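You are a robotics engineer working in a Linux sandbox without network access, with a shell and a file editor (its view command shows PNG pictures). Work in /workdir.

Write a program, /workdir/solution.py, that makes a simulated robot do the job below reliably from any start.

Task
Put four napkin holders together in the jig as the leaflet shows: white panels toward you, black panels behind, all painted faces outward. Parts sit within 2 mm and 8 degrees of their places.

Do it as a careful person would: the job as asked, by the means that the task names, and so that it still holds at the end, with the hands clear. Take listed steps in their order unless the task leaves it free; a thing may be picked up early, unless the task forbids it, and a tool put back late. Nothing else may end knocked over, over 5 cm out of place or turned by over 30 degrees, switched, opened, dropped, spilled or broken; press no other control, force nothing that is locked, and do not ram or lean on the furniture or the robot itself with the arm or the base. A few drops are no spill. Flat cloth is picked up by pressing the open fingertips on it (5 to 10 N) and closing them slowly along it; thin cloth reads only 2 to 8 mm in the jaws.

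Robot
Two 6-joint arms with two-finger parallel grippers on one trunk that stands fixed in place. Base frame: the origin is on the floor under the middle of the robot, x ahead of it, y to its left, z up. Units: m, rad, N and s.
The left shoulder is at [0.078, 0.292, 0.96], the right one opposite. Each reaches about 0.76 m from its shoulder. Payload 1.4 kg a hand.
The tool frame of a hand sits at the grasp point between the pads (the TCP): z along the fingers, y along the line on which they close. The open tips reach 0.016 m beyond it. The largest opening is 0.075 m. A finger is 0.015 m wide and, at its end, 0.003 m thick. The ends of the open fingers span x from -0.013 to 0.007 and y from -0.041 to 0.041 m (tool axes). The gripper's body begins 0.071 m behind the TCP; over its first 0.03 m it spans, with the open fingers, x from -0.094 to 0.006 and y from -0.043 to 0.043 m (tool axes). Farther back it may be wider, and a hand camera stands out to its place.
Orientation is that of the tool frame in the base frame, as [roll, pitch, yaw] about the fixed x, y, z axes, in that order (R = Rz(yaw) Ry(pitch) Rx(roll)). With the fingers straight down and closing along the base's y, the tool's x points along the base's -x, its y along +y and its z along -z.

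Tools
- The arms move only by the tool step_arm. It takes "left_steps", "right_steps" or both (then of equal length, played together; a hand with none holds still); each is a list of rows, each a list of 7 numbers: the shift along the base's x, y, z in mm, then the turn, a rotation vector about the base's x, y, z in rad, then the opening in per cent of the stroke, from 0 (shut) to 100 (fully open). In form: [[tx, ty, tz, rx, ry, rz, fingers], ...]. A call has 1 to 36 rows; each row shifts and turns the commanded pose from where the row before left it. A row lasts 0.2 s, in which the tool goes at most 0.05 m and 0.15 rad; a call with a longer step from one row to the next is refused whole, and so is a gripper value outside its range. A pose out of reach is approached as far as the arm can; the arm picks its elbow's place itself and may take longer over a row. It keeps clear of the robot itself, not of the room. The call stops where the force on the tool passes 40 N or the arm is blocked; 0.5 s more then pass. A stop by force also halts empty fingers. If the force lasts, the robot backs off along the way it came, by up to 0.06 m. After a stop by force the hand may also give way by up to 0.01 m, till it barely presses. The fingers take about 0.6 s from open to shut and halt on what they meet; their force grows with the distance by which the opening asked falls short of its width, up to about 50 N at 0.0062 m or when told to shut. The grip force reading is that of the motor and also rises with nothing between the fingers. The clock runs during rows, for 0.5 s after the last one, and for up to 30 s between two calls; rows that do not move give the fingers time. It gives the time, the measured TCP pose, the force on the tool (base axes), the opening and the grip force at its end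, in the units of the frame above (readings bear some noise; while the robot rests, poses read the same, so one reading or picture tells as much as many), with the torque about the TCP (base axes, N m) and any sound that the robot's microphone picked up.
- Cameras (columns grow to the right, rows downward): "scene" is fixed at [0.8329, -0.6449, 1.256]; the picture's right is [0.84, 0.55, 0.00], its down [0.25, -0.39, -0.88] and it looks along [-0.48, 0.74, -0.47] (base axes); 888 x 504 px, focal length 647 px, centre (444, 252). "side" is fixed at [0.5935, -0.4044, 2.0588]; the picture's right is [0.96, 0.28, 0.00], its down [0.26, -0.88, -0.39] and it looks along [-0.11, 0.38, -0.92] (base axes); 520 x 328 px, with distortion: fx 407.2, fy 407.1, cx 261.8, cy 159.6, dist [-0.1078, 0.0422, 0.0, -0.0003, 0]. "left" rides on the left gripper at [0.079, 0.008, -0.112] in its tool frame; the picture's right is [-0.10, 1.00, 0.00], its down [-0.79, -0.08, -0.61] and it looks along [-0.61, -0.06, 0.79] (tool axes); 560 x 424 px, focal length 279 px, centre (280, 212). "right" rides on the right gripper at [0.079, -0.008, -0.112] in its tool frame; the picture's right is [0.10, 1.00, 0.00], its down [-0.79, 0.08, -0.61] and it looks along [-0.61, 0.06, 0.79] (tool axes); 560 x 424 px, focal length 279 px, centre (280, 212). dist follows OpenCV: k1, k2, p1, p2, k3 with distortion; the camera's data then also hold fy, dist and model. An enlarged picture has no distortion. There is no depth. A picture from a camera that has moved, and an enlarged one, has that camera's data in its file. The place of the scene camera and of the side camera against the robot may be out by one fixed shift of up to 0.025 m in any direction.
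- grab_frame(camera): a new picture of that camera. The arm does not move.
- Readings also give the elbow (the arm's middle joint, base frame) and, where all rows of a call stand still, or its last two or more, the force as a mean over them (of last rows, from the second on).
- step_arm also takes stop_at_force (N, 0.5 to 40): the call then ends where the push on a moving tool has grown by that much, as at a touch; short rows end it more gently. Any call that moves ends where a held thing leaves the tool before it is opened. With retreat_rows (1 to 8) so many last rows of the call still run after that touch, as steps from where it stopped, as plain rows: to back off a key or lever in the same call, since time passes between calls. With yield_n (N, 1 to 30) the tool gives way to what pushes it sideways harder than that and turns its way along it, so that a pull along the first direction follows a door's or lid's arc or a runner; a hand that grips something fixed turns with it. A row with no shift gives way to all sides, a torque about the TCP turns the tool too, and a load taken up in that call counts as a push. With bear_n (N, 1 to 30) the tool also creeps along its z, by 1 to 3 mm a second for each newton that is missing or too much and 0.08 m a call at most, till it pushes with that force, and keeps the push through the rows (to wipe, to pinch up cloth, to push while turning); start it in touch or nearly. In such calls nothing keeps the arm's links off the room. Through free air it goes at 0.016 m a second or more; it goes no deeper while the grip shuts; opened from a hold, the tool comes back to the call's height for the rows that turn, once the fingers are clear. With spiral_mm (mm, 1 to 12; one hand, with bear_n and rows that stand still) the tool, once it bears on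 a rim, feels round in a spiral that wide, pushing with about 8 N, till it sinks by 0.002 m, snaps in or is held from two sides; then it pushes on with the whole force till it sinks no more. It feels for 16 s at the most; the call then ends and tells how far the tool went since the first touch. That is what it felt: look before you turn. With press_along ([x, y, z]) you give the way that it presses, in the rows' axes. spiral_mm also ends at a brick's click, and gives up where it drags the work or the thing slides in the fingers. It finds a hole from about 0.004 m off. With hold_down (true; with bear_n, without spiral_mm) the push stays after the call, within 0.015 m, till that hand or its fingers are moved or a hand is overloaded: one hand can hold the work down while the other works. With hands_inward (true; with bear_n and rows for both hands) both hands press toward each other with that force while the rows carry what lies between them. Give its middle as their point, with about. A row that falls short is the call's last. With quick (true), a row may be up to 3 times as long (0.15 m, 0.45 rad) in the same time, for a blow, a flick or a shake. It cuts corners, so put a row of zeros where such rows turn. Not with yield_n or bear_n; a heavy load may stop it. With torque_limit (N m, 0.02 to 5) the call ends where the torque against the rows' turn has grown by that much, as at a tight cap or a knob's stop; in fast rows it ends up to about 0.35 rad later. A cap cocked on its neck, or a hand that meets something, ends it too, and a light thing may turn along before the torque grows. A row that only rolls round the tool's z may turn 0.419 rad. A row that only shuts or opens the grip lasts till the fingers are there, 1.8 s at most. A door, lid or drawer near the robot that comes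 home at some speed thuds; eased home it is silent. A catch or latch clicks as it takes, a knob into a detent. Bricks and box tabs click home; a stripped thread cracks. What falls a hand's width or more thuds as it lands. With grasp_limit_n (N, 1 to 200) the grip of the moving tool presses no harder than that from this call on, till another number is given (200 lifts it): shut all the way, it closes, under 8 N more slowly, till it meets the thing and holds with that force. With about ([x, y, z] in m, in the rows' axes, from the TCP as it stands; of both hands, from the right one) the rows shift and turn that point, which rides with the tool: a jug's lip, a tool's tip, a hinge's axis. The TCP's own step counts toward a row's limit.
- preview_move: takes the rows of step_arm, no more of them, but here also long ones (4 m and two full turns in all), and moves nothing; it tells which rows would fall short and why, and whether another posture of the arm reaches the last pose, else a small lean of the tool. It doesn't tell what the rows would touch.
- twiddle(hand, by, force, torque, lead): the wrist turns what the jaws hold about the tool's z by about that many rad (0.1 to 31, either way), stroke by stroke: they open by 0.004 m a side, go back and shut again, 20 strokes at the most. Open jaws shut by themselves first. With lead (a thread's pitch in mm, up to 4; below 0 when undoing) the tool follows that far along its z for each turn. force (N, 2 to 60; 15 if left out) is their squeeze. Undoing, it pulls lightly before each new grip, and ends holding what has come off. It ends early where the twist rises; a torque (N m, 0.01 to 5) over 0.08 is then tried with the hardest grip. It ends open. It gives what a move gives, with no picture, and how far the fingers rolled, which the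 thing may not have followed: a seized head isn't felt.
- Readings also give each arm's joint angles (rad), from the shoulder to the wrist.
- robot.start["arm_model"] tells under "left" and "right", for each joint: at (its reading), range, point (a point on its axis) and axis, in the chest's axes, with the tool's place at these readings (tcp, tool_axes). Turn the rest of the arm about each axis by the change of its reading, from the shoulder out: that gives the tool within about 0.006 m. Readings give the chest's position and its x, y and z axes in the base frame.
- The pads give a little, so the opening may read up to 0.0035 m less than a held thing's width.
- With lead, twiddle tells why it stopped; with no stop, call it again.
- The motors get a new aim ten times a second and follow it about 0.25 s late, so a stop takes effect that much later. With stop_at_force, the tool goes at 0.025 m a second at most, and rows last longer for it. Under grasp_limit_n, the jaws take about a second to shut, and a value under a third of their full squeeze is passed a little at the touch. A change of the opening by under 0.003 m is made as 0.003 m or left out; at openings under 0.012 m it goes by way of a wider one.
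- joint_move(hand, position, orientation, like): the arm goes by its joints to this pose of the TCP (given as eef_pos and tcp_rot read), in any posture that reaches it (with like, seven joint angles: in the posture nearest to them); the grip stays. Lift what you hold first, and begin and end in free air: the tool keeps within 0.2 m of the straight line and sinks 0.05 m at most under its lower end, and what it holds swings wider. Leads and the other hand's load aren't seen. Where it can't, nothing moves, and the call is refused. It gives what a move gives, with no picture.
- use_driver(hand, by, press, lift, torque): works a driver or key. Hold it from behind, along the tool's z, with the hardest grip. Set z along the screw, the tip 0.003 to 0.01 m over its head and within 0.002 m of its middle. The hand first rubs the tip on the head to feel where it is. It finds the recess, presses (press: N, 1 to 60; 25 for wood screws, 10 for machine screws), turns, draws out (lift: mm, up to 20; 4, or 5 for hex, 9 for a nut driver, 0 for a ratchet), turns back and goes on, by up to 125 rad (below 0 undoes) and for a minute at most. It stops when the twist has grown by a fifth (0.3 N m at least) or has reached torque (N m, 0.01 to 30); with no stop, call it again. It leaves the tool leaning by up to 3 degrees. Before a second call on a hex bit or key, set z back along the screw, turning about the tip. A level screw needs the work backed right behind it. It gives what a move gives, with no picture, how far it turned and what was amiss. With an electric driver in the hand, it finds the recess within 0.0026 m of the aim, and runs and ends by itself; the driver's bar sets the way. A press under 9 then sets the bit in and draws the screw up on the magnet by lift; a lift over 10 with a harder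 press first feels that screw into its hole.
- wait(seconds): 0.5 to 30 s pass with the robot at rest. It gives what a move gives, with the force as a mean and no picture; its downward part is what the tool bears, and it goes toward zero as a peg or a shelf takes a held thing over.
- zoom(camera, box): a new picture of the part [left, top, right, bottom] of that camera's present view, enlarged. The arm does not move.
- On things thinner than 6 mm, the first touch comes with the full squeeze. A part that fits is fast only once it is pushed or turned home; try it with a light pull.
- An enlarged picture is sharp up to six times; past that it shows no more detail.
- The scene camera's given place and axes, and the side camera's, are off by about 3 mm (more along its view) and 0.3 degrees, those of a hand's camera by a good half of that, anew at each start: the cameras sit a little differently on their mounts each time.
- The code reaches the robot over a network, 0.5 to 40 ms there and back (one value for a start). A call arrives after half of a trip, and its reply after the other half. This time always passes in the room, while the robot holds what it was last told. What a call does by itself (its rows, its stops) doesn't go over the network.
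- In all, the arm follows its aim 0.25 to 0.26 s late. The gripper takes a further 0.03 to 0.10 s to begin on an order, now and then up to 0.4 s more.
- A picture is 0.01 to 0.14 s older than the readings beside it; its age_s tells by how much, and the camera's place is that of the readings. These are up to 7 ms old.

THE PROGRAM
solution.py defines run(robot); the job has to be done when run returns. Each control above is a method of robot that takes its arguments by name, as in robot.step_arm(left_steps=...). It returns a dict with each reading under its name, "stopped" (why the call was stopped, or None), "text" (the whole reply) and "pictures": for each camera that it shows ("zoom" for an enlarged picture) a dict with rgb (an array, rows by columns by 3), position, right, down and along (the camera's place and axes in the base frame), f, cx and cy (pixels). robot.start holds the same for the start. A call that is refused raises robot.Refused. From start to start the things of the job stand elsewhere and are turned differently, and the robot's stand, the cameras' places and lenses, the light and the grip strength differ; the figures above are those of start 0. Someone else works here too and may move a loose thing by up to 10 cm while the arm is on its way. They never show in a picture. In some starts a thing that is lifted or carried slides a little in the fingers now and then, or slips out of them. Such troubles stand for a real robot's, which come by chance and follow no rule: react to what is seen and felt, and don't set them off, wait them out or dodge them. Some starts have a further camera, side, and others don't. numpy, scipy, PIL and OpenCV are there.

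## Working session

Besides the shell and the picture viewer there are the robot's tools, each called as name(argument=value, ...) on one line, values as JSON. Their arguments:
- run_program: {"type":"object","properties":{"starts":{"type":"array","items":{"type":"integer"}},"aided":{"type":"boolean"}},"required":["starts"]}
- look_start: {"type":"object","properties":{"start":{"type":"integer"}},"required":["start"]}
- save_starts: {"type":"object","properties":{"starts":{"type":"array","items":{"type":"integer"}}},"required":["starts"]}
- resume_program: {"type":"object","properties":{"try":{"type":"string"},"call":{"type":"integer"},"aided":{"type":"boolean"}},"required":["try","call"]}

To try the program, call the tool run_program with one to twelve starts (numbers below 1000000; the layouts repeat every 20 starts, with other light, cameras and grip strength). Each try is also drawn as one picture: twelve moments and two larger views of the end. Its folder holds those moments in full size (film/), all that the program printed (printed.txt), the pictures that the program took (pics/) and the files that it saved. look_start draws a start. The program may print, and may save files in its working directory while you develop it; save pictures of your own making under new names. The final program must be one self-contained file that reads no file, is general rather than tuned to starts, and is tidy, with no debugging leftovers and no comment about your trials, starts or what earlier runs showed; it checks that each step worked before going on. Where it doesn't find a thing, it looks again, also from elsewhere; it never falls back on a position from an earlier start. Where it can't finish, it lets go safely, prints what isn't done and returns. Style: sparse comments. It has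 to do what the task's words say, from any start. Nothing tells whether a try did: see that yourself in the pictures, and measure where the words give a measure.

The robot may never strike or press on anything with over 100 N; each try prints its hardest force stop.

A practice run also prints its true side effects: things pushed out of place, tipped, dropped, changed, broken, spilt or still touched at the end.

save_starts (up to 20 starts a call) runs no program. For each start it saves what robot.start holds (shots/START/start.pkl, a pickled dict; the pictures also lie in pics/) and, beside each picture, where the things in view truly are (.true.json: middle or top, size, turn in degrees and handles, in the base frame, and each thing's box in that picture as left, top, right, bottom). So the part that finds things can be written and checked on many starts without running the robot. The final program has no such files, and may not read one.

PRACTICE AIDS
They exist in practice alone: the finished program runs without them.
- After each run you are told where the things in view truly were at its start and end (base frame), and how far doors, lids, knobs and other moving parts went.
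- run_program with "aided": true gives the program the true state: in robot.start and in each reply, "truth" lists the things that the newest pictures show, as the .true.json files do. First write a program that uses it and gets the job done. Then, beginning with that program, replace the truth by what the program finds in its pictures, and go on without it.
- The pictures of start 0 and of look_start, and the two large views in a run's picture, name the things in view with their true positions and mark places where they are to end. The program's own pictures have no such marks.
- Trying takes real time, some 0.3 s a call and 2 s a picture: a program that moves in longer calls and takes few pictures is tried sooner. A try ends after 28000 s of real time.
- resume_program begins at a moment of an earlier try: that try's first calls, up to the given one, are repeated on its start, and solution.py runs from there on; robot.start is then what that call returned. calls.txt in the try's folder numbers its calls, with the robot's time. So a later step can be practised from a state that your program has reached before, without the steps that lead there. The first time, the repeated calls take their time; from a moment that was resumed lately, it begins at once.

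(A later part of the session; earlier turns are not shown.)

```bash
cd /workdir; cat parts/d_arm.py
```

```text
# ---------------------------------------------------------------- the arms

SHOULDER, UPPER, FORE, LINK, FLANGE = 0.02, 0.264, 0.25224, 0.074, shift(0.044, 0, 0.1662)
LOWEST = np.array([-2.0, -1.45, 0.22, -1.22, -1.45, -1.99])
HIGHEST = np.array([2.0, 1.98, 2.72, 1.72, 1.45, 1.99])
LEVERS = np.array([0.5, 0.5, 0.4, 0.25, 0.2, 0.12])
STROKE = 0.075
TRANSIT = 12 * MM
PALM_SKIN = np.vstack([skin(solid, 30 * MM) for solid in PALM])
LINK_SKINS = [skin(solid, 60 * MM) for solid in LINKS]
FINGER_SKIN = np.vstack([skin(solid, step * MM) for solid, step in zip(finger_solids(0), (9, 16, 30))])


def forward(q):
    """Frames of upper arm, forearm, wrist and tool, from the arm's root."""
    swing, lift, elbow, pitch, yaw, roll = np.moveaxis(q, -1, 0)
    upper = rot("z", swing) @ shift(SHOULDER) @ rot("y", lift)
    fore = upper @ shift(z=UPPER) @ rot("y", elbow)
    wrist = fore @ shift(z=FORE) @ rot("y", pitch) @ shift(z=LINK)
    return upper, fore, wrist, wrist @ rot("x", yaw) @ rot("z", roll) @ FLANGE


def inverse(T):
    """Joint angles for tool poses; out of reach the elbow comes out negative."""
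    x, y, z = np.moveaxis((T @ inv(FLANGE))[..., :3, 3], -1, 0)
    swing = np.arctan2(y, x)
    M = rot("z", -swing) @ T
    tip = np.arctan2(M[..., 0, 2], M[..., 2, 2]) % (2 * math.pi)
    out, up = np.hypot(x, y) - SHOULDER - LINK * np.sin(tip), z - LINK * np.cos(tip)
    cosine = (out ** 2 + up ** 2 - UPPER ** 2 - FORE ** 2) / (2 * UPPER * FORE)
    elbow = np.arccos(np.clip(cosine, -1, 1)) + np.minimum(1 - cosine, 0)
    lift = np.arctan2(out, up) - np.arctan2(FORE * np.sin(elbow), UPPER + FORE * np.cos(elbow))
    yaw, roll = -np.arcsin(np.clip(M[..., 1, 2], -1, 1)), np.arctan2(M[..., 1, 0], M[..., 1, 1])
    return np.stack([swing, lift, elbow, tip - lift - elbow, yaw, roll], -1)


def leeway(q):
    """How far joint angles are from their nearest limit."""
    return np.minimum(q - LOWEST, HIGHEST - q).min(-1)


def hand_skin(opening):
    """Points on a hand, and the room that each needs: least at the fingertips."""
    finger = FINGER_SKIN + [0, opening / 2, 0]
    points = np.vstack([finger, finger * [1, -1, 1], PALM_SKIN])
    return points, np.clip(0.09 * (15 * MM - points[:, 2]), 0, 8 * MM)


def damped(step):
    """A correction with its small parts cut down, since each move scatters by about as much."""
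    return step * (1 - 0.45 * np.exp(-(step / np.repeat([2.5 * MM, 0.6 * DEG], 3)) ** 2))


class Rig:
    """Kalman filter for where the station stands and how each arm differs from its readings.

    Each arm has joint offsets, sag under its own weight, play that changes as it moves, and a tool offset.
    """
    PLAY = np.array([0.2, 0.15, 0.2, 0.25, 0.3, 0.3]) * DEG
    BACKLASH = np.array([0.15, 0.03, 0.03, 0.05, 0.3, 0.15]) * DEG

    def __init__(self, station, rough):
        arm = np.r_[[2.2 * DEG] * 6, [0.8 * DEG] * 3, self.PLAY, [1 * MM] * 3, [0.2 * DEG] * 3]
        self.station, self.state = station, np.zeros(48)
        place, turn = (25 * MM, 3 * DEG) if rough else (13 * MM, 0.5 * DEG)
        self.cov = np.diag(np.r_[place, place, 2 * MM, 0.05 * DEG, 0.05 * DEG, turn, arm, arm] ** 2)

    def floor(self, state=None):
        """The robot's base frame, seen from the station."""
        return inv(nudged(self.station, (self.state if state is None else state)[:6]))

    @staticmethod
    def slant(q, own):
        lift, fore, tip = (np.sin(q[..., 1:k].sum(-1)) for k in (2, 3, 4))
        loads = np.stack([0.6 * lift + 0.4 * fore, fore, tip], -1)
        return own[:6] + own[9:15] + (loads * own[6:9]) @ np.eye(6)[1:4]

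    def frames(self, arm, q, state=None):
        own = (self.state if state is None else state)[arm.block]
        root = self.floor(state) @ arm.root
        *links, tool = (root @ T for T in forward(q + self.slant(q, own)))
        return *links, tool @ pose(own[15:18], own[18:])

    def joints(self, arm, tool):
        own = self.state[arm.block]
        q = inverse(inv(self.floor() @ arm.root) @ tool @ inv(pose(own[15:18], own[18:])))
        reading = q - self.slant(q - self.slant(q, own), own)
        reading[..., 2] = np.where(q[..., 2] > 0.1, reading[..., 2], np.minimum(q[..., 2], reading[..., 2]))
        return reading

    def moved(self, arm, change):
        play = np.arange(9, 15) + arm.block.start
        keep = np.ones(len(self.state))
        keep[play] = np.exp(-abs(change) / 0.4 - norm(change) / 2)
        self.state *= keep
        self.cov *= np.outer(keep, keep)
        self.cov[play, play] += (1 - keep[play] ** 2) * self.PLAY ** 2 + np.minimum(abs(change), self.BACKLASH) ** 2

    def sensitivity(self, arm):
        """How the hand camera's pose depends on the state."""
        def camera(state):
            return self.frames(arm, arm.q, state)[-1] @ arm.mount

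        H, plain = np.zeros((6, len(self.state))), camera(0 * self.state)
        for k in np.r_[:6, arm.block]:
            H[:, k] = gap(plain, camera(1e-5 * np.eye(len(self.state))[k])) / 1e-5
        return H

    def loosened(self, arm, angle):
        play, cov = np.arange(9, 15) + arm.block.start, self.cov.copy()
        cov[play, play] += angle ** 2
        return cov

    def absorb(self, arm, cov, H, camera, information):
        gain = cov @ H.T @ inv(np.eye(6) + information @ H @ cov @ H.T) @ information
        before = self.state
        for _ in range(4):
            self.state = before + gain @ (gap(arm.tool @ arm.mount, camera) + H @ (self.state - before))
        cov = cov - gain @ H @ cov
        self.cov = (cov + cov.T) / 2


class Arm:
    def __init__(self, cell, side):
        self.cell, self.robot, self.side = cell, cell.robot, side
        sign = 1 if side == "left" else -1
        self.block = slice(6, 27) if side == "left" else slice(27, 48)
        self.root = cell.chest @ shift(0.06, 0.3 * sign)
        self.rest = np.array([0.35 * sign, -0.2, 1.5, 1.6, 0, 0])
        self.read(self.robot.start)
        self.lens = View(self.robot.start["pictures"][side])
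        self.mount = inv(self.reading) @ self.lens.stated
        self.asked, self.calibrated = STROKE, False
        self.load = self.grasp = self.width = None

    def read(self, reply):
        turn = Rotation.from_euler("xyz", reply[self.side + "_tcp_rot"]).as_rotvec()
        self.reading = pose(reply[self.side + "_eef_pos"], turn)
        self.q = inverse(inv(self.root) @ self.reading)
        self.opening = reply[self.side + "_opening"]

    @property
    def tool(self):
        return self.cell.rig.frames(self, self.q)[-1]

    @property
    def cargo(self):
        return None if self.load is None else carry(inv(self.grasp), self.load.skin)

    def joints(self, tool):
        return self.cell.rig.joints(self, tool)

    def bodies(self, q=None):
        *links, tool = self.cell.rig.frames(self, self.q if q is None else q)
        return [Body(finger_solids(round(self.opening, 3)) + PALM, tool)] + [Body([s], T) for s, T in zip(LINKS, links)]

    def room(self, q, bodies, opening=None, cargo=None):
        """Clearance of the arm at each of these joint angles. Cargo is points that ride with the tool."""
        *links, tool = self.cell.rig.frames(self, q)
        points, margins = hand_skin(self.opening if opening is None else opening)
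        if cargo is not None:
            points, margins = np.vstack([points, cargo]), np.r_[margins, np.zeros(len(cargo))]
        limbs = np.hstack([carry(T, points) for T, points in zip(links[1:], LINK_SKINS[1:])])
        room = clearance(np.hstack([carry(tool, points), limbs]), np.r_[margins, [8 * MM] * limbs.shape[1]], bodies)
        for solid, T in zip(LINKS[:2], links):
            local = carry(inv(T) @ tool, points[points[:, 2] > -0.146][::2])
            room = np.minimum(room, 2 * TRANSIT + 4 * (local @ solid.normals.T - solid.offsets).max(2).min(1))
        return room

    # -- moving

    def step(self, rows, **options):
        rows = [[*map(float, row[:3] / MM), *map(float, row[3:]), 100 * (self.asked / STROKE)] for row in np.array(rows)]
        for k in range(0, len(rows), 36):
            reply = self.robot.step_arm(**{self.side + "_steps": rows[k:k + 36]}, **options)
            self.cell.note(reply)
            if reply["stopped"]:
                return reply["stopped"]
        return None

    def grip(self, opening):
        before, self.asked = self.asked, min(opening, STROKE)
        if self.asked != before:
            self.step(np.zeros((3, 6)))

    def follow(self, tools, pace, **options):
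        """Shift and turn the commanded pose as from each of these tool poses to the next."""
        readings, rows = self.root @ forward(self.joints(np.array(tools)))[-1], []
        for change in map(gap, readings, readings[1:]):
            count = 1 + int(max(norm(change[:3]) / pace, norm(change[3:]) / min(12 * pace, 0.08)))
            rows += [change / count] * count
        return self.step(rows, **options)

    def move(self, goal, pace=15 * MM, **options):
        return self.follow([self.tool, goal], pace, **options)

    def steer(self, goal, look, near, tries=4, **options):
        """Move and look in turns till the tool is near its goal."""
        for _ in range(tries):
            stopped = self.move(nudged(self.tool, damped(gap(self.tool, goal()))), **options)
            look()
            if stopped or amiss(self.tool, goal()) < near:
                break

    def sweep(self, q):
        """Go straight in joint space, easing in and out."""
        change = q - self.q
        count = 2 + int(max(abs(change) @ LEVERS / 0.04, abs(change).sum() / 0.1))
        shares = np.linspace(0, 1, count + 1)
        shares -= 0.4 * np.sin(2 * math.pi * shares) / (2 * math.pi)
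        readings = self.root @ forward(self.q + shares[:, None] * change)[-1]
        return self.step(list(map(gap, readings, readings[1:])))

    def route(self, goal):
        """Joint angles to pass on a free way to the goal, or None."""
        cargo, bodies = self.cargo, self.cell.obstacles(self)
        ends = self.room(np.array([self.q, goal]), bodies, cargo=cargo)

        def free(a, b):
            line = np.linspace(a, b, 2 + int(abs(b - a) @ LEVERS / 0.015))
            need = np.full(len(line), TRANSIT)
            for q, room in zip((self.q, goal), ends):
                need = np.minimum(need, room - 1 * MM + 0.1 * abs(line - q) @ LEVERS)
            return np.all(self.room(line, bodies, cargo=cargo) >= need)

        if free(self.q, goal):
            return [goal]
        for scatter in (0.12, 0.3, 0.6):
            mix = np.clip(random.uniform(-0.3, 1.3, (200, 1)), 0, 1)
            vias = self.q + mix * (goal - self.q) + scatter * (random.normal(size=(200, 6)) - [0, 1, 0, 0, 0, 0])
            vias = vias[leeway(vias) > 0]
            nodes = np.vstack([self.q, goal, vias[self.room(vias, bodies, cargo=cargo) > 1.5 * TRANSIT][:50]])
            lengths = norm((nodes[:, None] - nodes) * LEVERS, axis=2) + 0.05
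            lengths[0, 1] = lengths[1, 0] = np.inf
            sound = set()
            for _ in range(120):
                before = dijkstra(lengths, indices=1, return_predecessors=True)[1]
                if before[0] < 0:
                    break
                way = [0]
                while way[-1] != 1:
                    way.append(before[way[-1]])
                for a, b in zip(way, way[1:]):
                    if (a, b) not in sound and not free(nodes[a], nodes[b]):
                        lengths[a, b] = lengths[b, a] = np.inf
                        break
                    sound.add((a, b))
                else:
                    return nodes[way[1:]]
        return None

    def travel(self, goal, way=None):
        way = self.route(goal) if way is None else way
        if way is None:
            raise Setback(f"no free way for the {self.side} arm")
        for q in way:
            stopped = self.sweep(q)
            if stopped:
                raise Setback(f"the {self.side} arm was stopped on its way: {stopped}")
        if abs(goal - self.q) @ LEVERS > 8 * MM:
            self.sweep(goal)

    def park(self):
        if abs(self.rest - self.q) @ LEVERS > 0.04:
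            self.travel(self.rest)

    # -- looking

    def place_view(self, view):
        tool = self.tool
        view.T = tool @ self.mount
        view.covers = [Body(finger_solids(round(self.opening, 3)) + PALM[:1], tool, rides=True)] + self.other.bodies()
        return view

    def shoot(self, box=None):
        return self.place_view(self.cell.shoot(self.side, box))

    def frame(self, points, least=100):
        self.lens.T = self.tool @ self.mount
        return self.lens.box(points, least)

    def calibrate(self):
        """Find the fingertips in the hand's own picture, and from them how the camera is mounted."""
        view = self.shoot([170, 120, 390, 280])
        view.covers = []
        tips = Body(fingertip_solids(self.opening), self.tool)
        result = fit_body([view], tips, self.cell.scene(), spread(2.2, 0.05))
        if result.share > 0.7 and result.count > 40:
            self.mount, self.calibrated = inv(tips.T) @ view.T, True
            self.cell.rig.cov = self.cell.rig.loosened(self, 0.5 * DEG)

    def locate(self, box=None):
        """Take a picture and correct the arm's place by the station's edges in it."""
        cell, rig, view = self.cell, self.cell.rig, self.shoot(box)
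        H = rig.sensitivity(self)
        for doubt in (0.03 * DEG, 0.7 * DEG, 1.5 * DEG):
            cov = rig.loosened(self, doubt)
            self.place_view(view).covers += [Body(arm.load.solids, arm.load.T, arm is self) for arm in cell.arms if arm.load]
            result = fit_camera(view, [cell.station], cell.scene(), H @ cov @ H.T + spread(0.3, 0.06))
            unsure = np.trace((H @ cov @ H.T)[:3, :3]) > (12 * MM) ** 2
            view.placed = result.share > 0.55 and result.count > (170 if unsure else 40)
            if view.placed:
                rig.absorb(self, cov, H, view.T, result.information)
                cell.sync()
            if view.placed or result.total < 80:
                break
        return self.place_view(view)

    def viewpoints(self, target, span=(0.18, 0.3), facing=(0, 0, 1), bodies=()):
        """Joint angles from which the camera has a clear sight of the target points, best first."""
        count, middle = 6000, np.mean(target, axis=0)
        away = facing + random.normal(size=(count, 3)) * random.uniform(0.1, 0.8, (count, 1))
        away /= norm(away, axis=1)[:, None]
        distance = span[0] + (span[1] - span[0]) * random.exponential(0.6, count)
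        eye = middle + away * distance[:, None]
        camera = shift(*eye.T) @ rot("z", np.arctan2(away[:, 1], away[:, 0])) @ rot("y", np.arccos(away[:, 2]) - math.pi)
        camera = camera @ rot("z", random.uniform(-math.pi, math.pi, count)) @ rot("x", -0.38)
        q = self.joints(camera @ inv(self.mount))
        cost = (2 * (1 - away @ facing) + 6 * np.maximum(distance - span[1], 0) + distance
                + 0.4 * abs(q - self.q) @ LEVERS + 0.1 * abs(q[:, 4]))
        order = [k for k in np.argsort(cost) if leeway(q[k]) > 0.05]
        obstacles = self.cell.obstacles(self) + list(bodies)
        for batch in np.array_split(order, len(order) // 100 + 1) if order else []:
            for k, room in zip(batch, self.room(q[batch], obstacles, cargo=self.cargo)):
                sight = np.linspace(eye[k], target, 40)[:-2].reshape(1, -1, 3)
                if room > 1.6 * TRANSIT and away[k] @ facing > 0.3 and clearance(sight, 0, obstacles, 1 * MM)[0] > 0:
                    yield q[k]

    def face(self, target, **wishes):
        """Go where the target points are in sight, and look."""
        draws = itertools.chain.from_iterable(self.viewpoints(target, **wishes) for _ in range(6))
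        for q in itertools.islice(draws, 5):
            way = self.route(q)
            if way is not None:
                self.travel(q, way)
                return self.locate()
        raise Setback(f"the {self.side} hand has no view of it")
```

```bash
cd /workdir; cat parts/e_cell.py
```

```text
# ---------------------------------------------------------------- finding things

TABLE_HEIGHT = 0.74
FIELD = np.stack(np.meshgrid(np.arange(-0.57, 0.57, 0.003), np.arange(-0.23, 0.3, 0.003), 0.012), -1)[:, :, 0]


class Part(Body):
    def __init__(self, kind, T):
        super().__init__(SHAPES[kind], T)
        self.kind, self.skin = kind, SKINS[kind]
        self.racked, self.seat = False, None
        self.half = np.array([50, 25, 2.75] if kind == "base" else [50, 34.5, 1.45]) * MM

    @property
    def top(self):
        """The frame of the face that looks up."""
        return max((self.T @ face for face in FACES[self.kind]), key=lambda T: T[2, 2])

    @property
    def underside(self):
        """Points all over the lower face, in the frame of the top."""
        return grid(np.linspace(-1, 1, 25), np.linspace(-1, 1, 13), -1).T * (self.half * [1, 1, 2] - [1.5 * MM, 1.5 * MM, 0])

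    def level(self):
        """The nearest pose in which the faces are level."""
        top = self.top
        return shift(*top[:3, 3]) @ rot("z", math.atan2(top[1, 0], top[0, 0])) @ inv(top) @ self.T


def matches(layers, points, reach, count):
    """Level poses, best first, at which score maps are high on some areas of a pattern and low on others.

    A layer is a map and a function that gives these two areas from the pattern's |x| and |y|.
    """
    pitch = points[0, 1, 0] - points[0, 0, 0]
    x, y = np.meshgrid(*[np.arange(-int(reach / pitch), int(reach / pitch) + 1) * pitch] * 2)
    angles = np.arange(0, math.pi, 5 * DEG)
    merits = np.zeros((len(angles), *points.shape[:2]))
    for merit, c, s in zip(merits, np.cos(angles), np.sin(angles)):
        for score, areas in layers:
            high, low = areas(abs(c * x + s * y), abs(c * y - s * x))
            kernel = 0.65 * high / high.sum() - 0.35 * low / low.sum()
            merit += cv2.filter2D(np.float32(score), -1, kernel, borderType=cv2.BORDER_CONSTANT)
    for _ in range(count):
        k, row, column = np.unravel_index(merits.argmax(), merits.shape)
        yield shift(*points[row, column]) @ rot("z", angles[k]), merits[k, row, column]
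        merits[:, norm(points - points[row, column], axis=2) < 0.04] = -1


def framed(half_length, half_width, band):
    def areas(x, y):
        beyond = np.maximum(x - half_length, y - half_width)
        return beyond < 0, (beyond >= 0) & (beyond < band)
    return areas


def bare_table(x, y):
    covered = (y < 0.092) & ((x < 0.135) | (abs(x - 0.23) < 0.063) | (abs(x - 0.375) < 0.045))
    return (x < 0.47) & (y < 0.15) & ~covered, covered


def tone(rgb):
    """Colour features in which shade counts for less than hue."""
    r, g, b = np.moveaxis(np.log(np.asarray(rgb) + 10.0), -1, 0)
    return np.stack([r - g, b - g, 0.5 * g], -1)


def likeness(seen, expected, colour):
    """From -1 where a pixel looks as expected to 1 where it has this colour."""
    seen, expected, colour = tone(seen), tone(expected), tone(colour)
    contrast = ((colour - expected) ** 2).sum(-1)
    score = (((seen - expected) ** 2).sum(-1) - ((seen - colour) ** 2).sum(-1)) / (contrast + 1e-6)
    return np.clip(1.5 * score, -1, 1) * (contrast > 0.04)


def balanced(view):
    """The picture, scaled so that the table has its usual green."""
    pixels = view.rgb[::4, ::4].reshape(-1, 3)
    green = pixels[(pixels[:, 1] > 1.2 * pixels[:, 0]) & (pixels[:, 1] > 1.12 * pixels[:, 2]) & (pixels[:, 1] > 40)]
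    return GREEN / np.percentile(green, 60, axis=0) if len(green) > 100 else np.ones(3)


class Cell:
    """The robot, and all that is known of what stands before it."""

    def __init__(self, robot):
        self.robot, self.rig, self.parts = robot, None, []
        self.chest = shift(*robot.start["chest position"])
        self.unseen = np.ones(FIELD.shape[:2])
        self.station = Body(station_solids())
        self.leaflet = Body(leaflet_solids(330), shift(y=0.11))
        self.arms = left, right = Arm(self, "left"), Arm(self, "right")
        left.other, right.other = right, left
        for kind, x in (("white", -0.23), ("black", 0.23)):
            for y in (-0.072, -0.024, 0.024, 0.072):
                self.parts.append(Part(kind, shift(x, y, 0.0115)))
                self.parts[-1].racked = True

    def note(self, reply):
        for arm in self.arms:
            before = arm.q
            arm.read(reply)
            if self.rig:
                self.rig.moved(arm, arm.q - before)
        self.sync()
        for arm in self.arms:
            if arm.load and arm.opening < 1 * MM:
                part, arm.load = arm.load, None
                self.lose(part)

    def forget(self, part):
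        """Count a part as missing, most likely near where it last was."""
        self.parts.remove(part)
        self.unseen = 0.1 + np.exp(-(norm(FIELD[..., :2] - part.T[:2, 3], axis=2) / 0.1) ** 2) * 5

    def lose(self, part):
        self.forget(part)
        raise Setback(f"a {part.kind} part is no longer where it was")

    def wait(self, seconds):
        self.note(self.robot.wait(seconds=seconds))

    def sync(self):
        for arm in self.arms:
            if arm.load:
                arm.load.T = arm.tool @ inv(arm.grasp)

    def shoot(self, camera, box=None):
        if box is None:
            return View(self.robot.grab_frame(camera=camera)["pictures"][camera])
        return View(self.robot.zoom(camera=camera, box=[float(x) for x in box])["pictures"]["zoom"])

    def scene(self, *without):
        held = [arm.load for arm in self.arms]
        return [self.station, self.leaflet] + [part for part in self.parts if part not in held + list(without)]

    def trunk(self):
        return Body(TRUNK, self.rig.floor() @ self.chest)

    def obstacles(self, arm, *without):
        load = [arm.other.load] if arm.other.load and arm.other.load not in without else []
        return self.scene(*without) + [self.trunk()] + arm.other.bodies() + load

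    def spot_station(self, view, doubt):
        """The station's pose in the robot's base frame, if this picture shows it."""
        points = np.stack(np.meshgrid(np.arange(0.1, 1.0, 0.005), np.arange(-0.8, 0.8, 0.005), TABLE_HEIGHT + 0.014), -1)
        points, view.T = points[:, :, 0], view.stated
        pixels, depth = view.project(points)
        r, g, b = np.moveaxis(view.sample(pixels) * balanced(view), -1, 0)
        wood = (r > 1.05 * g) & (g > 0.7 * r) & (b < 0.65 * r) & (r > 90)
        shown = view.holds(pixels) & (depth > 0)
        layers = [(np.where(wood, 1, -1) * shown, framed(0.135, 0.095, 0.03)),
                  (np.where((g > 1.15 * r) & (g > 1.1 * b), 1.5, -1.5) * shown, bare_table)]
        for T, _ in matches(layers, points, 0.5, 4):
            T = T @ shift(z=-0.014) @ rot("z", 0 if T[:2, 1] @ T[:2, 3] > 0 else math.pi)
            view.T = inv(T) @ view.stated
            whole = Body(self.station.solids + [moved(solid, part.T) for part in self.parts for solid in part.solids])
            for prior in (doubt, spread(3, 1)):
                result = fit_body([view], whole, [], prior)
            found = T @ whole.T
            if result.share > 0.45 and result.count > 120:
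                return shift(*found[:2, 3], TABLE_HEIGHT) @ rot("z", math.atan2(found[1, 0], found[0, 0]))
        return None

    def find_station(self):
        station = self.spot_station(View(self.robot.start["pictures"]["scene"]), spread(12, (0.4, 0.4, 2)))
        rough = station is None
        for swing in (0, -0.5, 0.5):
            for arm in self.arms:
                if station is None:
                    arm.sweep(arm.rest * [0, 1, 1, 1, 1, 1] + [swing, 0.2, -0.2, -0.3, 0, 0])
                    station = self.spot_station(self.shoot(arm.side), spread(10, 3))
        if station is None:
            raise Setback("the jig is not to be seen")
        self.rig = Rig(station, rough)

    def scene_view(self):
        view = self.shoot("scene")
        view.T = self.rig.floor() @ view.stated
        view.covers = [body for arm in self.arms for body in arm.bodies()] + [self.trunk()]
        view.placed = fit_camera(view, [self.station], self.scene(), spread(14, 0.4)).share > 0.45
        return view

    def find_leaflet(self, views):
        x, y, yaw = grid(np.arange(-0.16, 0.17, 0.01), np.arange(0.09, 0.33, 0.008), np.arange(-24, 25, 3) * DEG)
        tries = shift(x, y) @ rot("z", yaw)
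        along, up = grid(np.linspace(-0.2, 0.2, 9), [0.03, 0.1, 0.2, 0.35, 0.6])
        face = np.c_[along, up * 0.134, up * 0.265]
        beside = np.vstack([face[abs(along) > 0.19] * [1.1, 1, 1], face[up < 0.05] * [1, 0, 0] - [0, 0.01, 0]])
        merit = 0
        for view in views:
            pixels = np.stack(np.meshgrid(*(np.arange(0, n, 4.0) for n in view.size)), -1)
            score = likeness(view.sample(pixels) * balanced(view), GREEN, PAPER) * (view.cast(pixels, view.covers)[2] < 0)
            for points, sign in ((face, 1), (beside, -1)):
                pixels, depth = view.project(carry(tries, points))
                column, row = np.moveaxis(np.clip(pixels, 0, view.size - 4).astype(int) // 4, -1, 0)
                merit += sign * (score[row, column] * view.holds(pixels) * (depth > 0)).mean(1)
        scene, most = [body for body in self.scene() if body is not self.leaflet], 30
        for T in (tries[np.argmax(merit)], self.leaflet.T):
            leaflet = Body(leaflet_solids(), T)
            result = fit_body(views, leaflet, scene, spread((12, 6, 0.5), (0.2, 0.2, 2)))
            if result.share > 0.4 and result.count > most:
                self.leaflet, most = leaflet, result.count

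    def loose(self, kind=None):
        return [part for part in self.scene()[2:] if not part.seat and kind in (None, part.kind)]

    def refit(self, part, views, priors):
        """Correct a part's pose from pictures: True if it is there, False if it is gone, None if it is hidden."""
        before = part.T
        for prior in priors:
            result = fit_body(views, part, self.scene(), prior)
            if result.share > (0.6 if part.kind == "base" else 0.45) and result.count > 20:
                return True
            part.T = before
        return False if result.total > 30 and result.share < 0.33 else None

    def ground(self, part, view):
        """One picture tells distance poorly: slide a lying part along the line of sight till it rests on something."""
        if part.top[2, 2] > math.cos(1.5 * DEG):
            part.T = part.level()
        sight = (part.top - view.T)[:3, 3]
        if part.top[2, 2] < 0.8 or sight[2] > -0.2 * norm(sight):
            return
        slides = np.arange(5, -5, -0.25)[:, None] * MM * sight / sight[2]
        touching = clearance(carry(part.top, part.underside) + slides[:, None], 0, self.scene(part)) < 0.1 * MM
        if touching.any() and not touching[0]:
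            part.T = shift(*slides[touching.argmax()]) @ part.T
            self.refit(part, [view], [spread((2, 2, 0.1), (0.1, 0.1, 2))])

    def missing(self):
        return [kind for kind in SHAPES if sum(part.kind == kind for part in self.parts) < 4]

    def try_lying(self, view, kind, face, T):
        """The part of this kind that lies with this face up about where the picture shows T, if there is one."""
        ray = np.r_[(T - view.T)[:3, 3] / (T - view.T)[2, 3], 0, 0, 0]
        best, most = None, 55
        for turn in [0] if kind == "base" else [0, math.pi]:
            for height in np.arange(0.003, 0.04, 0.001):
                part = Part(kind, nudged(T, ray * (height - T[2, 3])) @ rot("z", turn) @ inv(face))
                if clearance(carry(part.T, part.skin)[None], 0, self.scene()[:1] + self.loose("base"))[0] > -0.5 * MM:
                    break
            fit_body([view], part, self.scene(), spread((4, 4, 1), (8, 8, 4), T) + np.outer(ray, ray) * (6 * MM) ** 2)
            result = fit_body([view], part, self.scene(), spread(2, 4))
            known = clearance((part.T @ face)[None, None, :3, 3], 0, self.parts)[0] < 2 * MM
            if result.share > (0.7 if kind == "base" else 0.6) and result.count > most and not known:
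                best, most = part, result.count
        return best

    def discover(self, view):
        """Update the loose parts from this picture; returns where it shows the table well."""
        for part in self.loose():
            if not part.racked and self.refit(part, [view], [spread(2, 2), spread(5, 5)]) is False:
                self.parts.remove(part)
        pixels, depth = view.project(FIELD)
        _, expected, owner = view.cast(pixels, self.scene() + view.covers)
        visible = view.holds(pixels) & (depth > 0) & (owner < len(self.scene())) & (owner != 1)
        seen = view.sample(pixels) * balanced(view)
        for kind in self.missing():
            areas = framed(0.05, 0.025 if kind == "base" else 0.035, 0.012)
            for face, colour in zip(FACES[kind], (PAINT.get(kind, WHITE), RAW)):
                for T, merit in matches([(likeness(seen, expected, colour) * visible, areas)], FIELD, 0.081, 5):
                    if merit < 0.33 or kind not in self.missing():
                        break
                    self.parts += filter(None, [self.try_lying(view, kind, face, T)])
        for part in self.loose():
            if not part.racked and view.shows(part.top[None, :3, 3], self.scene())[0]:
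                self.ground(part, view)
        return cv2.erode(np.uint8(visible), np.ones((17, 17))) > 0

    def nearest_arms(self, point):
        return sorted(self.arms, key=lambda arm: norm((self.rig.floor() @ arm.root)[:2, 3] - point[:2]))

    def search(self):
        """Look over the table for the missing parts, first where they are most likely."""
        for _ in range(14):
            if not self.missing():
                return
            worth = cv2.GaussianBlur(self.unseen * (FIELD[..., 1] < 0.2), (0, 0), 20, borderType=cv2.BORDER_CONSTANT)
            spot = FIELD[np.unravel_index(worth.argmax(), worth.shape)]
            self.unseen *= np.where(norm(FIELD - spot, axis=2) < 0.08, 0.5, 1)
            for arm in self.nearest_arms(spot):
                try:
                    arm.other.park()
                    view = arm.face([spot * [1, 1, 0] + [0, 0, 0.04]], span=(0.23, 0.3))
                except Setback:
                    continue
                self.unseen *= np.where(self.discover(view), 0.2, 1)
                break
        if self.missing():
            raise Setback(f"a {self.missing()[0]} part is not to be found")

    def survey(self):
        """Find the jig and the leaflet, and teach each hand's camera where it is."""
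        self.find_station()
        views = [view for view in [self.scene_view()] if view.placed]
        if views:
            self.find_leaflet(views)
        for arm in self.nearest_arms(np.zeros(3))[::-1]:
            for attempt in range(4):
                arm.other.park()
                view = arm.face([[0, 0, 0.04]], span=(0.3, 0.36))
                if view.placed and not arm.calibrated:
                    self.discover(view)
                    arm.calibrate()
                    view = arm.locate()
                if view.placed and (arm.calibrated or attempt > 1):
                    break
            else:
                raise Setback(f"the {arm.side} hand's camera does not make out the jig")
            views.append(view)
            self.find_leaflet(views)
            self.unseen *= np.where(self.discover(view), 0.2, 1)
```

```bash
cd /workdir; cat parts/f_plan.py; cat dev/debug.py dev/main_t.py
```

```text
# ---------------------------------------------------------------- choosing grips

HALF_TURN = rot("z", math.pi)
REGRIP = 20.0
TABLE_EDGE = -0.195
UPRIGHT = 20 * DEG


class Grips:
    """Tool poses in a part's frame, the width that they hold, and what speaks against each."""

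    def __init__(self, poses, width, cost):
        self.poses, self.width, self.cost = poses, width, cost + np.zeros(len(poses))
        self.opening = min(width + 0.011, STROKE)

    def where(self, chosen):
        return Grips(self.poses[chosen], self.width, self.cost[chosen])

    def best(self, extra, count):
        """The cheapest few, once this is added to their cost."""
        total = self.cost + extra
        return Grips(self.poses, self.width, total).where(np.argsort(total)[:min(count, np.isfinite(total).sum())])


def edge_grips(top, width, depth, places):
    """Across a lying part whose upper face has the frame top, with the fingertips this deep."""
    along, tilt, cant, flip = grid(np.array(places) * MM, np.arange(-52, 53, 6.5) * DEG,
                                   np.array([0, 9, -9, 18, -18]) * DEG, [0, math.pi])
    height = -depth + 6.3 * MM * abs(np.sin(tilt)) - 0.44 * width * abs(np.sin(cant))
    poses = shift(along, 0, height) @ rot("x", cant) @ rot("z", flip) @ rot("y", math.pi + tilt) @ shift(z=-0.016)
    return Grips(top @ poses, width, tilt ** 2 + 20 * abs(along) + 8 * abs(cant))


def face_grips():
    """On the faces of a panel, from all round its rim."""
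    rim = np.array([(x, z) for x in (-38, -26, -13, 0, 13, 26, 38) for z in (11, 57)]
                   + [(x, z) for x in (-38, 38) for z in (26, 42)]) * MM
    spot, tilt, flip = grid(range(len(rim)), np.arange(-180, 180, 7.5) * DEG, [0, math.pi])
    x, z = rim[spot.astype(int)].T
    poses = shift(x, 0, z) @ rot("y", math.pi + tilt) @ rot("z", flip)
    tips, roots = (abs(carry(poses, [[0, 0, depth]])[:, 0] - [0, 0, 0.0344]) for depth in (0.016, -0.024))
    fits = (tips[:, 0] < 0.044) & (tips[:, 2] < 0.028) & ((roots[:, 0] > 0.05) | (roots[:, 2] > 0.0344))
    return Grips(poses, 0.003, 0.5 * tilt ** 2 + 15 * abs(x)).where(fits)


GRIPS = {"base": [edge_grips(top, 0.05, 0.0047, [0, 4, -4, 15, -15, 28, -28, 36, -36, 42, -42]) for top in FACES["base"]],
         "white": [face_grips()] + [edge_grips(top, 0.069, 0.0027, [0, 6, -6]) for top in FACES["white"]]}
GRIPS["black"] = GRIPS["white"]


class Place:
    """Where a part belongs: a pocket of the jig, or a pair of slots in the base that lies in a pocket."""

    def __init__(self, name, kind, T, pocket=None):
        self.name, self.kind, self.local, self.pocket, self.part = name, kind, T, pocket, None

    @property
    def T(self):
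        if self.pocket is None:
            return self.local
        return (self.pocket.part.T if self.pocket.part else self.pocket.local) @ self.local

    def variants(self):
        return [self.T, self.T @ HALF_TURN] if self.kind == "base" else [self.T]


def rise(kind):
    """How far a part is lifted before it travels."""
    return 0.045 if kind == "base" else 0.095


def held(arm):
    return Grips(arm.grasp[None], arm.width, 0)


def effort(arm, tools, opening, lift, bodies, slack=0):
    """Cost of working at each tool pose and rising from it; infinite where the arm cannot. Slack trims the margins."""
    q = arm.joints(shift(z=np.array([0, 0.15, 0.5, 1]) * lift)[:, None] @ tools)
    margin = leeway(q).min(0) + 0.05 * slack
    able = np.flatnonzero(margin > 0)
    for level in q:
        if len(able):
            able = able[arm.room(level[able], bodies, opening) > -(0.4 + 1.5 * slack) * MM]
    cost = np.full(len(tools), np.inf)
    cost[able] = 0.15 / (margin[able] + 0.05)
    return cost


def apart(holding, grips):
    """The room that each grip leaves to a hand that holds the part, also on its way in."""
    first = Body(finger_solids(min(holding.width + 0.021, STROKE)) + PALM, shift(z=1) @ holding.poses[0])
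    points, margins = hand_skin(min(grips.width + 0.023, STROKE))
    tools = shift(z=1) @ grips.poses
    return np.min([clearance(carry(tools @ shift(z=-back), points), margins + 4 * MM, [first])
                   for back in (0, 0.02, 0.045)], axis=0)


class Planner:
    def __init__(self, cell):
        self.cell, self.failures = cell, 0

    def surroundings(self, *without):
        return self.cell.scene(*without) + [self.cell.trunk()]

    def picking(self, arm, part, grips):
        return effort(arm, part.T @ grips.poses, grips.opening, rise(part.kind), self.surroundings(part))

    def placing(self, arm, part, grips, place, slack=0):
        """Cost of setting a part in its place with each grip, for each way round."""
        cost = np.full((len(place.variants()), len(grips.poses)), np.inf)
        steady = ((abs(grips.poses[:, 0, 3]) < 0.031 + 0.005 * slack) & (grips.poses[:, 2, 2] < -0.6 + 0.06 * slack)
                  & (abs(grips.poses[:, 1, 1]) > 0.9))
        bodies = self.surroundings(part)
        for row, T in zip(cost, place.variants()):
            row[steady] = effort(arm, T @ grips.poses[steady], grips.opening - 0.003, rise(part.kind), bodies, slack)
        return cost

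    def setters(self, arm, part, place, count):
        """The best grips with which this arm can set a part in its place."""
        grips = GRIPS[part.kind][0]
        return grips.best(self.placing(arm, part, grips, place).min(0), count)

    @staticmethod
    def covers(part, place):
        """Whether a loose part is in the way of a place."""
        column = np.vstack([carry(shift(z=z) @ place.T, SKINS[place.kind]) for z in (0, 0.006, 0.012)])
        return clearance(column[None], 0, [part])[0] < 3 * MM

    def open_places(self, part, places):
        others = [other for other in self.cell.loose() if other is not part]
        return [place for place in places if not any(self.covers(other, place) for other in others)]

    def onward(self, arm, part, grips, places):
        """Cost of getting a part from each grip of this arm into one of the places."""
        if part.kind == "base" and grips.poses[0, 2, 2] < 0:
            cost = np.full(len(grips.poses), REGRIP)
        else:
            own = any(len(self.setters(arm, part, place, 1).poses) for place in places)
            cost = np.full(len(grips.poses), (2 if own else 3) * REGRIP)
            for place in places:
                final = self.setters(arm.other, part, place, 6)
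                for k in range(len(final.poses)):
                    spare = apart(final.where([k]), grips)
                    cost = np.minimum(cost, np.where(spare > 3 * MM, REGRIP + final.cost[k] - 100 * spare + 2, np.inf))
        for place in self.open_places(part, places):
            cost = np.minimum(cost, self.placing(arm, part, grips, place).min(0))
        return cost

    def fetch(self, part, places):
        """The cheapest way to pick a part up, as an arm and a grip, or None."""
        options = []
        for arm, grips in itertools.product(self.cell.arms, GRIPS[part.kind]):
            grips = grips.best(self.picking(arm, part, grips), 400)
            if len(grips.poses):
                whim = random.uniform(0, 1.5 * self.failures + 1e-9, len(grips.poses))
                options.append((arm, grips.best(self.onward(arm, part, grips, places) + whim, 1)))
        return min(options, key=lambda option: option[1].cost[0], default=None)

    def resting_spot(self, arm, pockets):
        """A tool pose that lays the held base on free table, whence it can be taken to a pocket."""
        part, bodies = arm.load, self.surroundings()
        x, y, yaw = grid(np.arange(-0.42, 0.43, 0.03), np.arange(-0.16, 0.17, 0.025), np.arange(0, 360, 15) * DEG)
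        spots = shift(x, y, 0.0055) @ rot("z", yaw)
        rim = carry(spots, part.skin * [1, 1, 0] + [0, 0, 0.004])
        spots = spots[(rim[..., 1].min(1) > TABLE_EDGE) & (clearance(rim, 0, bodies) > 9 * MM)]
        closing = arm.grasp[:3, 1] * np.sign(arm.grasp[1, 1])
        grasp = rot("x", -math.atan2(closing[2], closing[1])) @ arm.grasp
        points, margins = hand_skin(0.061)
        lowest = min((carry(grasp, points)[:, 2] - margins).min(), carry(grasp, arm.cargo)[:, 2].min())
        grasp = shift(z=-0.005 - lowest) @ grasp
        cost = effort(arm, spots @ grasp, 0.061, 0.045, bodies)
        spots, cost = spots[np.isfinite(cost)], cost[np.isfinite(cost)]
        onward = 3 * REGRIP + 100 * norm(spots[:, :2, 3] - (self.cell.rig.floor() @ shift(0.4))[:2, 3], axis=1)
        for taker, pocket in itertools.product(self.cell.arms, pockets):
            grips = self.setters(taker, part, pocket, 4)
            for grip, extra in zip(grips.poses, grips.cost):
                onward = np.minimum(onward, effort(taker, spots @ grip, grips.opening + 0.008, 0.045, bodies) + extra)
        if not len(spots):
            raise Setback("no free spot to lay a base on")
        return spots[np.argmin(cost + onward)] @ grasp

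    def meeting(self, giver, places):
        """Where the giver should hold its part out, and the grip with which the other hand takes it."""
        taker, part, bodies = giver.other, giver.load, self.surroundings()
        grips = GRIPS[part.kind][0]
        spare = apart(held(giver), grips)
        grips = grips.best(np.where(spare > 0, -100 * spare, np.inf), 600)
        grips = grips.best(self.onward(taker, part, grips, places), 600)
        ways = shift(z=np.array([0, -0.05]))
        for count in (30, 60, 60, 150, 600):
            chosen = grips.where(grips.cost < grips.cost[:1] + REGRIP / 2) if count < 600 else grips
            chosen = chosen.best(random.uniform(0, count / 100, len(chosen.cost)), count)
            poses = shift(*carry(self.cell.rig.floor(), random.uniform((0.28, -0.2, 0.88), (0.52, 0.2, 1.05), (20000, 3))).T)
            poses[:, :3, :3] = Rotation.random(len(poses), random).as_matrix()
            poses = poses[poses[:, 1, 3] > TABLE_EDGE + 0.05]
            q = giver.joints(poses @ giver.grasp @ ways[:, None])
            keep = np.flatnonzero(leeway(q).min(0) > 0.15)[:60000 // count]
            poses, own, q = poses[keep], leeway(q[:, keep]).min(0), q[0, keep]
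            reach = taker.joints(poses[:, None] @ chosen.poses @ ways[:, None, None])
            other = leeway(reach).min(0)
            cost = (0.3 / own + abs(q - giver.q) @ LEVERS + 6 * poses[:, 2, 3])[:, None] + chosen.cost
            cost = np.where(other > 0.1, cost + 0.3 / np.maximum(other, 0.1), np.inf)
            for i, k in zip(*np.unravel_index(np.argsort(cost, axis=None)[:min(150, np.isfinite(cost).sum())], cost.shape)):
                if (giver.room(q[i, None], bodies, cargo=giver.cargo)[0] > TRANSIT
                        and taker.room(reach[:, i, k], bodies + giver.bodies(q[i])[1:]).min() > 1.5 * TRANSIT):
                    return q[i], chosen.where([k])
        raise Setback("the hands find no way to meet")

    def dumping(self, arm):
        """A tool pose that brings the held part down onto free table, as flat as may be."""
        x, y, heading, tilt, roll = random.uniform((-0.4, -0.15, -3.2, 0, -3.2), (0.4, 0.15, 3.2, 1, 3.2), (4000, 5)).T
        tools = shift(x, y) @ rot("z", heading) @ rot("y", math.pi - tilt) @ rot("z", roll)
        tools[:, 2, 3] = 2 * MM - carry(tools, arm.cargo)[..., 2].min(1)
        cargo, bodies = carry(tools, arm.cargo), self.surroundings()
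        free = (clearance(cargo * [1, 1, 0] + [0, 0, 0.01], 0, bodies) > 9 * MM) & (cargo[..., 1].min(1) > TABLE_EDGE)
        cost = effort(arm, tools[free], arm.width + 0.009, 0.045, bodies) + 100 * cargo[free, :, 2].max(1)
        if not np.isfinite(cost).any():
            raise Setback("no free spot to lay a part on")
        return tools[free][np.argmin(cost)]

    def touches(self, part):
        """Tool poses from which the shut fingertips can draw a lying part along.

        Upright fingertips hold by friction. Slanted ones slide, so they start beside a slot and hook a corner into it.
        """
        count = 40000
        hook = (random.uniform(size=count) < 0.95) & (part.kind == "base")
        heading, roll = random.uniform(-math.pi, math.pi, (2, count))
        tilt = np.where(hook, random.uniform(0.5, 1.1, count), random.uniform(-UPRIGHT, UPRIGHT, count))
        tools = rot("z", heading) @ rot("y", math.pi - tilt) @ rot("z", roll * hook)
        tips = carry(tools, grid((-0.0055, 0.0055), (-0.003, 0.003), (0.016, 0.01)).T)
        weight = np.exp((tips[..., 2].min(1, keepdims=True) - tips[..., 2]) / (0.2 * MM))
        lowest = np.einsum("nk,nkc->nc", weight / weight.sum(1, keepdims=True), tips)
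        flanks = tips - lowest[:, None]
        blunt = (abs(flanks[..., :2]) * [0.25, 0.4] - flanks[..., 2:]).max((1, 2)) > 0.1 * MM
        spots = random.uniform(-1, 1, (count, 3)) * (part.half - 10 * MM) * [1, 1, 0]
        spots[hook] = np.sign(spots[hook]) * [0.028, 0.015, 0]
        tools[:, :3, 3] = spots - lowest
        under = carry(part.top, part.underside)
        gaps = np.minimum(clearance(under[:, None], 0, self.surroundings(part)), under[:, 2] - under[:, 2].min())
        borne = part.underside[gaps < 2.5 * MM, None, :2] + grid((-MM, MM), (-MM, MM)).T
        sides = ConvexHull(borne.reshape(-1, 2)).equations
        overhang = np.maximum((spots[:, :2] @ sides[:, :2].T + sides[:, 2]).max(1) + 3 * MM, 0)
        cost = tilt ** 2 + 20 * norm(spots, axis=1) + 600 * overhang
        return Grips(part.top @ tools, 0, cost).where(~(hook & blunt))

    def slides(self, part):
        """Poses to which a lying part can be drawn: down on the table, or still on what bears it."""
        bodies, level = self.surroundings(part), shift(z=2 * part.half[2] - part.top[2, 3]) @ part.level()
        outline, middle = carry(part.T, part.skin) + [0, 0, 1.5 * MM], part.top[:3, 3]
        least = min(clearance(outline[None], 0, bodies)[0], 1 * MM) - 1 * MM
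        for length, heading in grid([0.02, 0.04, 0.07, 0.1, 0.14, 0.19], np.arange(0, 360, 20) * DEG).T:
            slide = length * np.array([math.cos(heading), math.sin(heading), 0])
            swept = outline + np.linspace(0, slide, 20)[:, None]
            if clearance(swept, 0, bodies).min() < least or (middle + slide)[1] < TABLE_EDGE + 0.035:
                continue
            if clearance(carry(shift(*slide + [0, 0, 0.004]) @ level, part.skin)[None], 0, bodies)[0] > 3 * MM:
                yield shift(*slide) @ level
            elif clearance(swept[-1:], 0, bodies)[0] < 3 * MM:
                yield shift(*slide) @ part.T

    def coaxing(self, part):
        """How to drag a part to where it can be gripped: the arm, the tool's pose on it and the part's new pose."""
        start, bodies, best, least = part.T, self.surroundings(part), None, np.inf
        touches, reach = self.touches(part), []
        for arm in self.cell.arms:
            near = touches.best(np.where(leeway(arm.joints(touches.poses)) > 0, 0, np.inf), 2000)
            reach.append((arm, near.best(effort(arm, shift(z=0.002) @ near.poses, 0, 0.03, bodies), 60)))
        for end, (arm, tools) in itertools.product(self.slides(part), reach):
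            slide = (end - start)[:3, 3]
            for share in (1, 0.66, 0.33):
                drawn = shift(*slide * [share, share, share == 1] + [0, 0, 0.002]) @ tools.poses
                tools = tools.best(effort(arm, drawn, 0, 0.03, bodies) / 3, 60)
            cost = 0.3 * tools.cost.min(initial=np.inf) + 15 * norm(slide) + random.uniform(0, 0.1 + self.failures)
            if cost + 1 < least:
                part.T, grips = end, GRIPS[part.kind][0]
                ease = np.sort(np.concatenate([grips.cost + self.picking(hand, part, grips) for hand in self.cell.arms]))
                cost += min(ease[8], 30 + 100 * norm((self.cell.rig.floor() @ arm.root - end)[:2, 3]))
                if cost < least:
                    best, least = (arm, tools.poses[0], end), cost
        part.T = start
        return best

# ---- dev only
import pickle, time, sys, traceback
np.set_printoptions(precision=2, suppress=True, linewidth=170)
U = np.repeat([1000, 1 / DEG], 3)
LOG = open("log.txt", "w"); CLOCK = [0, 0]; NPIC = [0]; DUMP = dict(fits=False)
SETBACKS = []
def log(*a):
    if a[0] == "SETBACK": SETBACKS.append("c%d %s" % (CLOCK[1], str(a[1])[:60]))
    print("%6.1f c%d" % tuple(CLOCK), *a, file=LOG, flush=True)
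def six(T): return gap(np.eye(4), T) * U
def draw(view, targets, scene):
    im = np.clip(view.rgb[..., ::-1], 0, 255).astype(np.uint8).copy()
    e = Edges(view, targets, scene, 3, 7)
    if len(e.points):
        for p, a, b in zip(e.pixels, *e.peaks()):
            cv2.circle(im, tuple(np.rint(p * 16).astype(int)), 16, (255, 255, 0) if b > .3 and abs(a) < 1 else (0, 0, 255), -1, cv2.LINE_AA, 4)
    if view.covers:
        g = np.stack(np.meshgrid(np.arange(0, view.size[0], 4.), np.arange(0, view.size[1], 4.)), -1)
        for c in cv2.findContours((view.cast(g, view.covers)[2] >= 0).astype(np.uint8), cv2.RETR_LIST, cv2.CHAIN_APPROX_SIMPLE)[0]:
            cv2.polylines(im, [(c * 4).astype(np.int32)], True, (255, 0, 255), 1)
    return im
def dump(view, targets, scene, tag=""):
    NPIC[0] += 1; cv2.imwrite("o%03d.jpg" % NPIC[0], draw(view, targets, scene)); return "o%03d" % NPIC[0]
_fit_camera, _fit_body, _note, _shoot = fit_camera, fit_body, Cell.note, Cell.shoot
def fit_camera(view, targets, scene, prior):
    views = [view]; T = view.T; r = _fit_camera(view, targets, scene, prior)
    log("  cam", views[0].name, "%.2f %d" % (r.share, r.count), gap(T, views[0].T) * U, dump(views[0], targets, scene) if DUMP["fits"] or r.share < .5 else ""); return r
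def fit_body(views, body, scene, prior):
    T = body.T; r = _fit_body(views, body, scene, prior); sc = scene if body in scene else scene + [body]
    log("  fit", getattr(body, "kind", "-"), [v.name for v in views], "%.2f %d" % (r.share, r.count), "moved", gap(T, body.T) * U, "at", six(body.T), *([dump(v, [body], sc) for v in views] if DUMP["fits"] else [])); return r
def note(self, reply):
    CLOCK[0] = reply["time_s"]; CLOCK[1] += 1; self.reply = reply; _note(self, reply)
    if reply["stopped"]: log("  STOP", reply["stopped"][:150])
def shoot(self, camera, box=None):
    CLOCK[1] += 1; v = _shoot(self, camera, box); v.name = camera[0] + str(CLOCK[1]) + ("z" if box is not None else ""); return v
Cell.note, Cell.shoot, View.name = note, shoot, "start"
_step = Arm.step
def step(self, rows, **o):
    T = self.tool if self.cell.rig else np.eye(4); rows = np.array(rows); r = _step(self, rows, **o); R = self.cell.rig.floor()[:3, :3] if self.cell.rig else np.eye(3); p = self.cell.reply
    log(" ", self.side[0], len(rows), "cmd", (np.kron(np.eye(2), R) @ rows.sum(0) * U).round(1), "got", (gap(T, self.tool if self.cell.rig else T) * U).round(1), "F", (R @ p[self.side + "_ft_force"]).round(), "open %.1f" % (self.opening * 1e3), o or ""); return r
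Arm.step = step
def _step2(self, rows, **o):
    r = step(self, rows, **o)
    if "bear_n" in o: log("  TEXT", self.cell.reply["text"].split("time_s")[0][:330].replace("\n", " "), "...", self.cell.reply["text"][-200:].replace("\n", " "))
    return r
Arm.step = _step2
class _P(pickle.Pickler):
    def persistent_id(self, o):
        if (isinstance(o, type) or o is _noview) and globals().get(o.__name__) is o and o.__module__ == View.__module__: return o.__name__
        return "robot" if o is ROBOT[0] else None
    def reducer_override(self, o):
        if isinstance(o, View): return (_noview, ({k: v for k, v in o.__dict__.items() if k not in ("rgb", "covers")},))
        return NotImplemented
def _noview(d):
    v = View.__new__(View); v.__dict__.update(d); v.covers = []; v.rgb = np.zeros((v.size[1], v.size[0], 3), np.float32); return v
class _U(pickle.Unpickler):
    def persistent_load(self, k): return ROBOT[0] if k == "robot" else globals()[k]
ROBOT = [None]
def checkpoint(job):
    reply = job.cell.__dict__.pop("reply", None)
    with open("k%04d.pkl" % CLOCK[1], "wb") as f: _P(f).dump((job, list(CLOCK)))
    job.cell.reply = reply; log("CHECKPOINT")
def restore(text):
    import base64, io, zlib
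    job, CLOCK[:] = _U(io.BytesIO(zlib.decompress(base64.b64decode(text)))).load(); return job
def _wrap(cls, name):
    f = getattr(cls, name)
    def g(self, *a, **k):
        checkpoint(self); log(name.upper(), *[getattr(x, "side", getattr(x, "kind", "")) for x in a]); return f(self, *a, **k)
    setattr(cls, name, g)
for _n in ("pick", "insert", "hand_over", "lay_down", "drag", "inspect"):
    if hasattr(Job, _n): _wrap(Job, _n)
def run(robot):
    DUMP["fits"]=DUMPALL; ROBOT[0]=robot
    t=time.process_time()
    job=restore(STATE) if STATE else Job(robot); cell=job.cell
    try:
        if not STATE: cell.survey()
        job.work()
        print("DONE")
    except Setback as e: print("GAVE UP",e)
    except Exception: traceback.print_exc()
    if cell.rig: job.leave()
    print("cpu %.0f"%(time.process_time()-t), "setbacks:", SETBACKS)
DUMPALL=True
```

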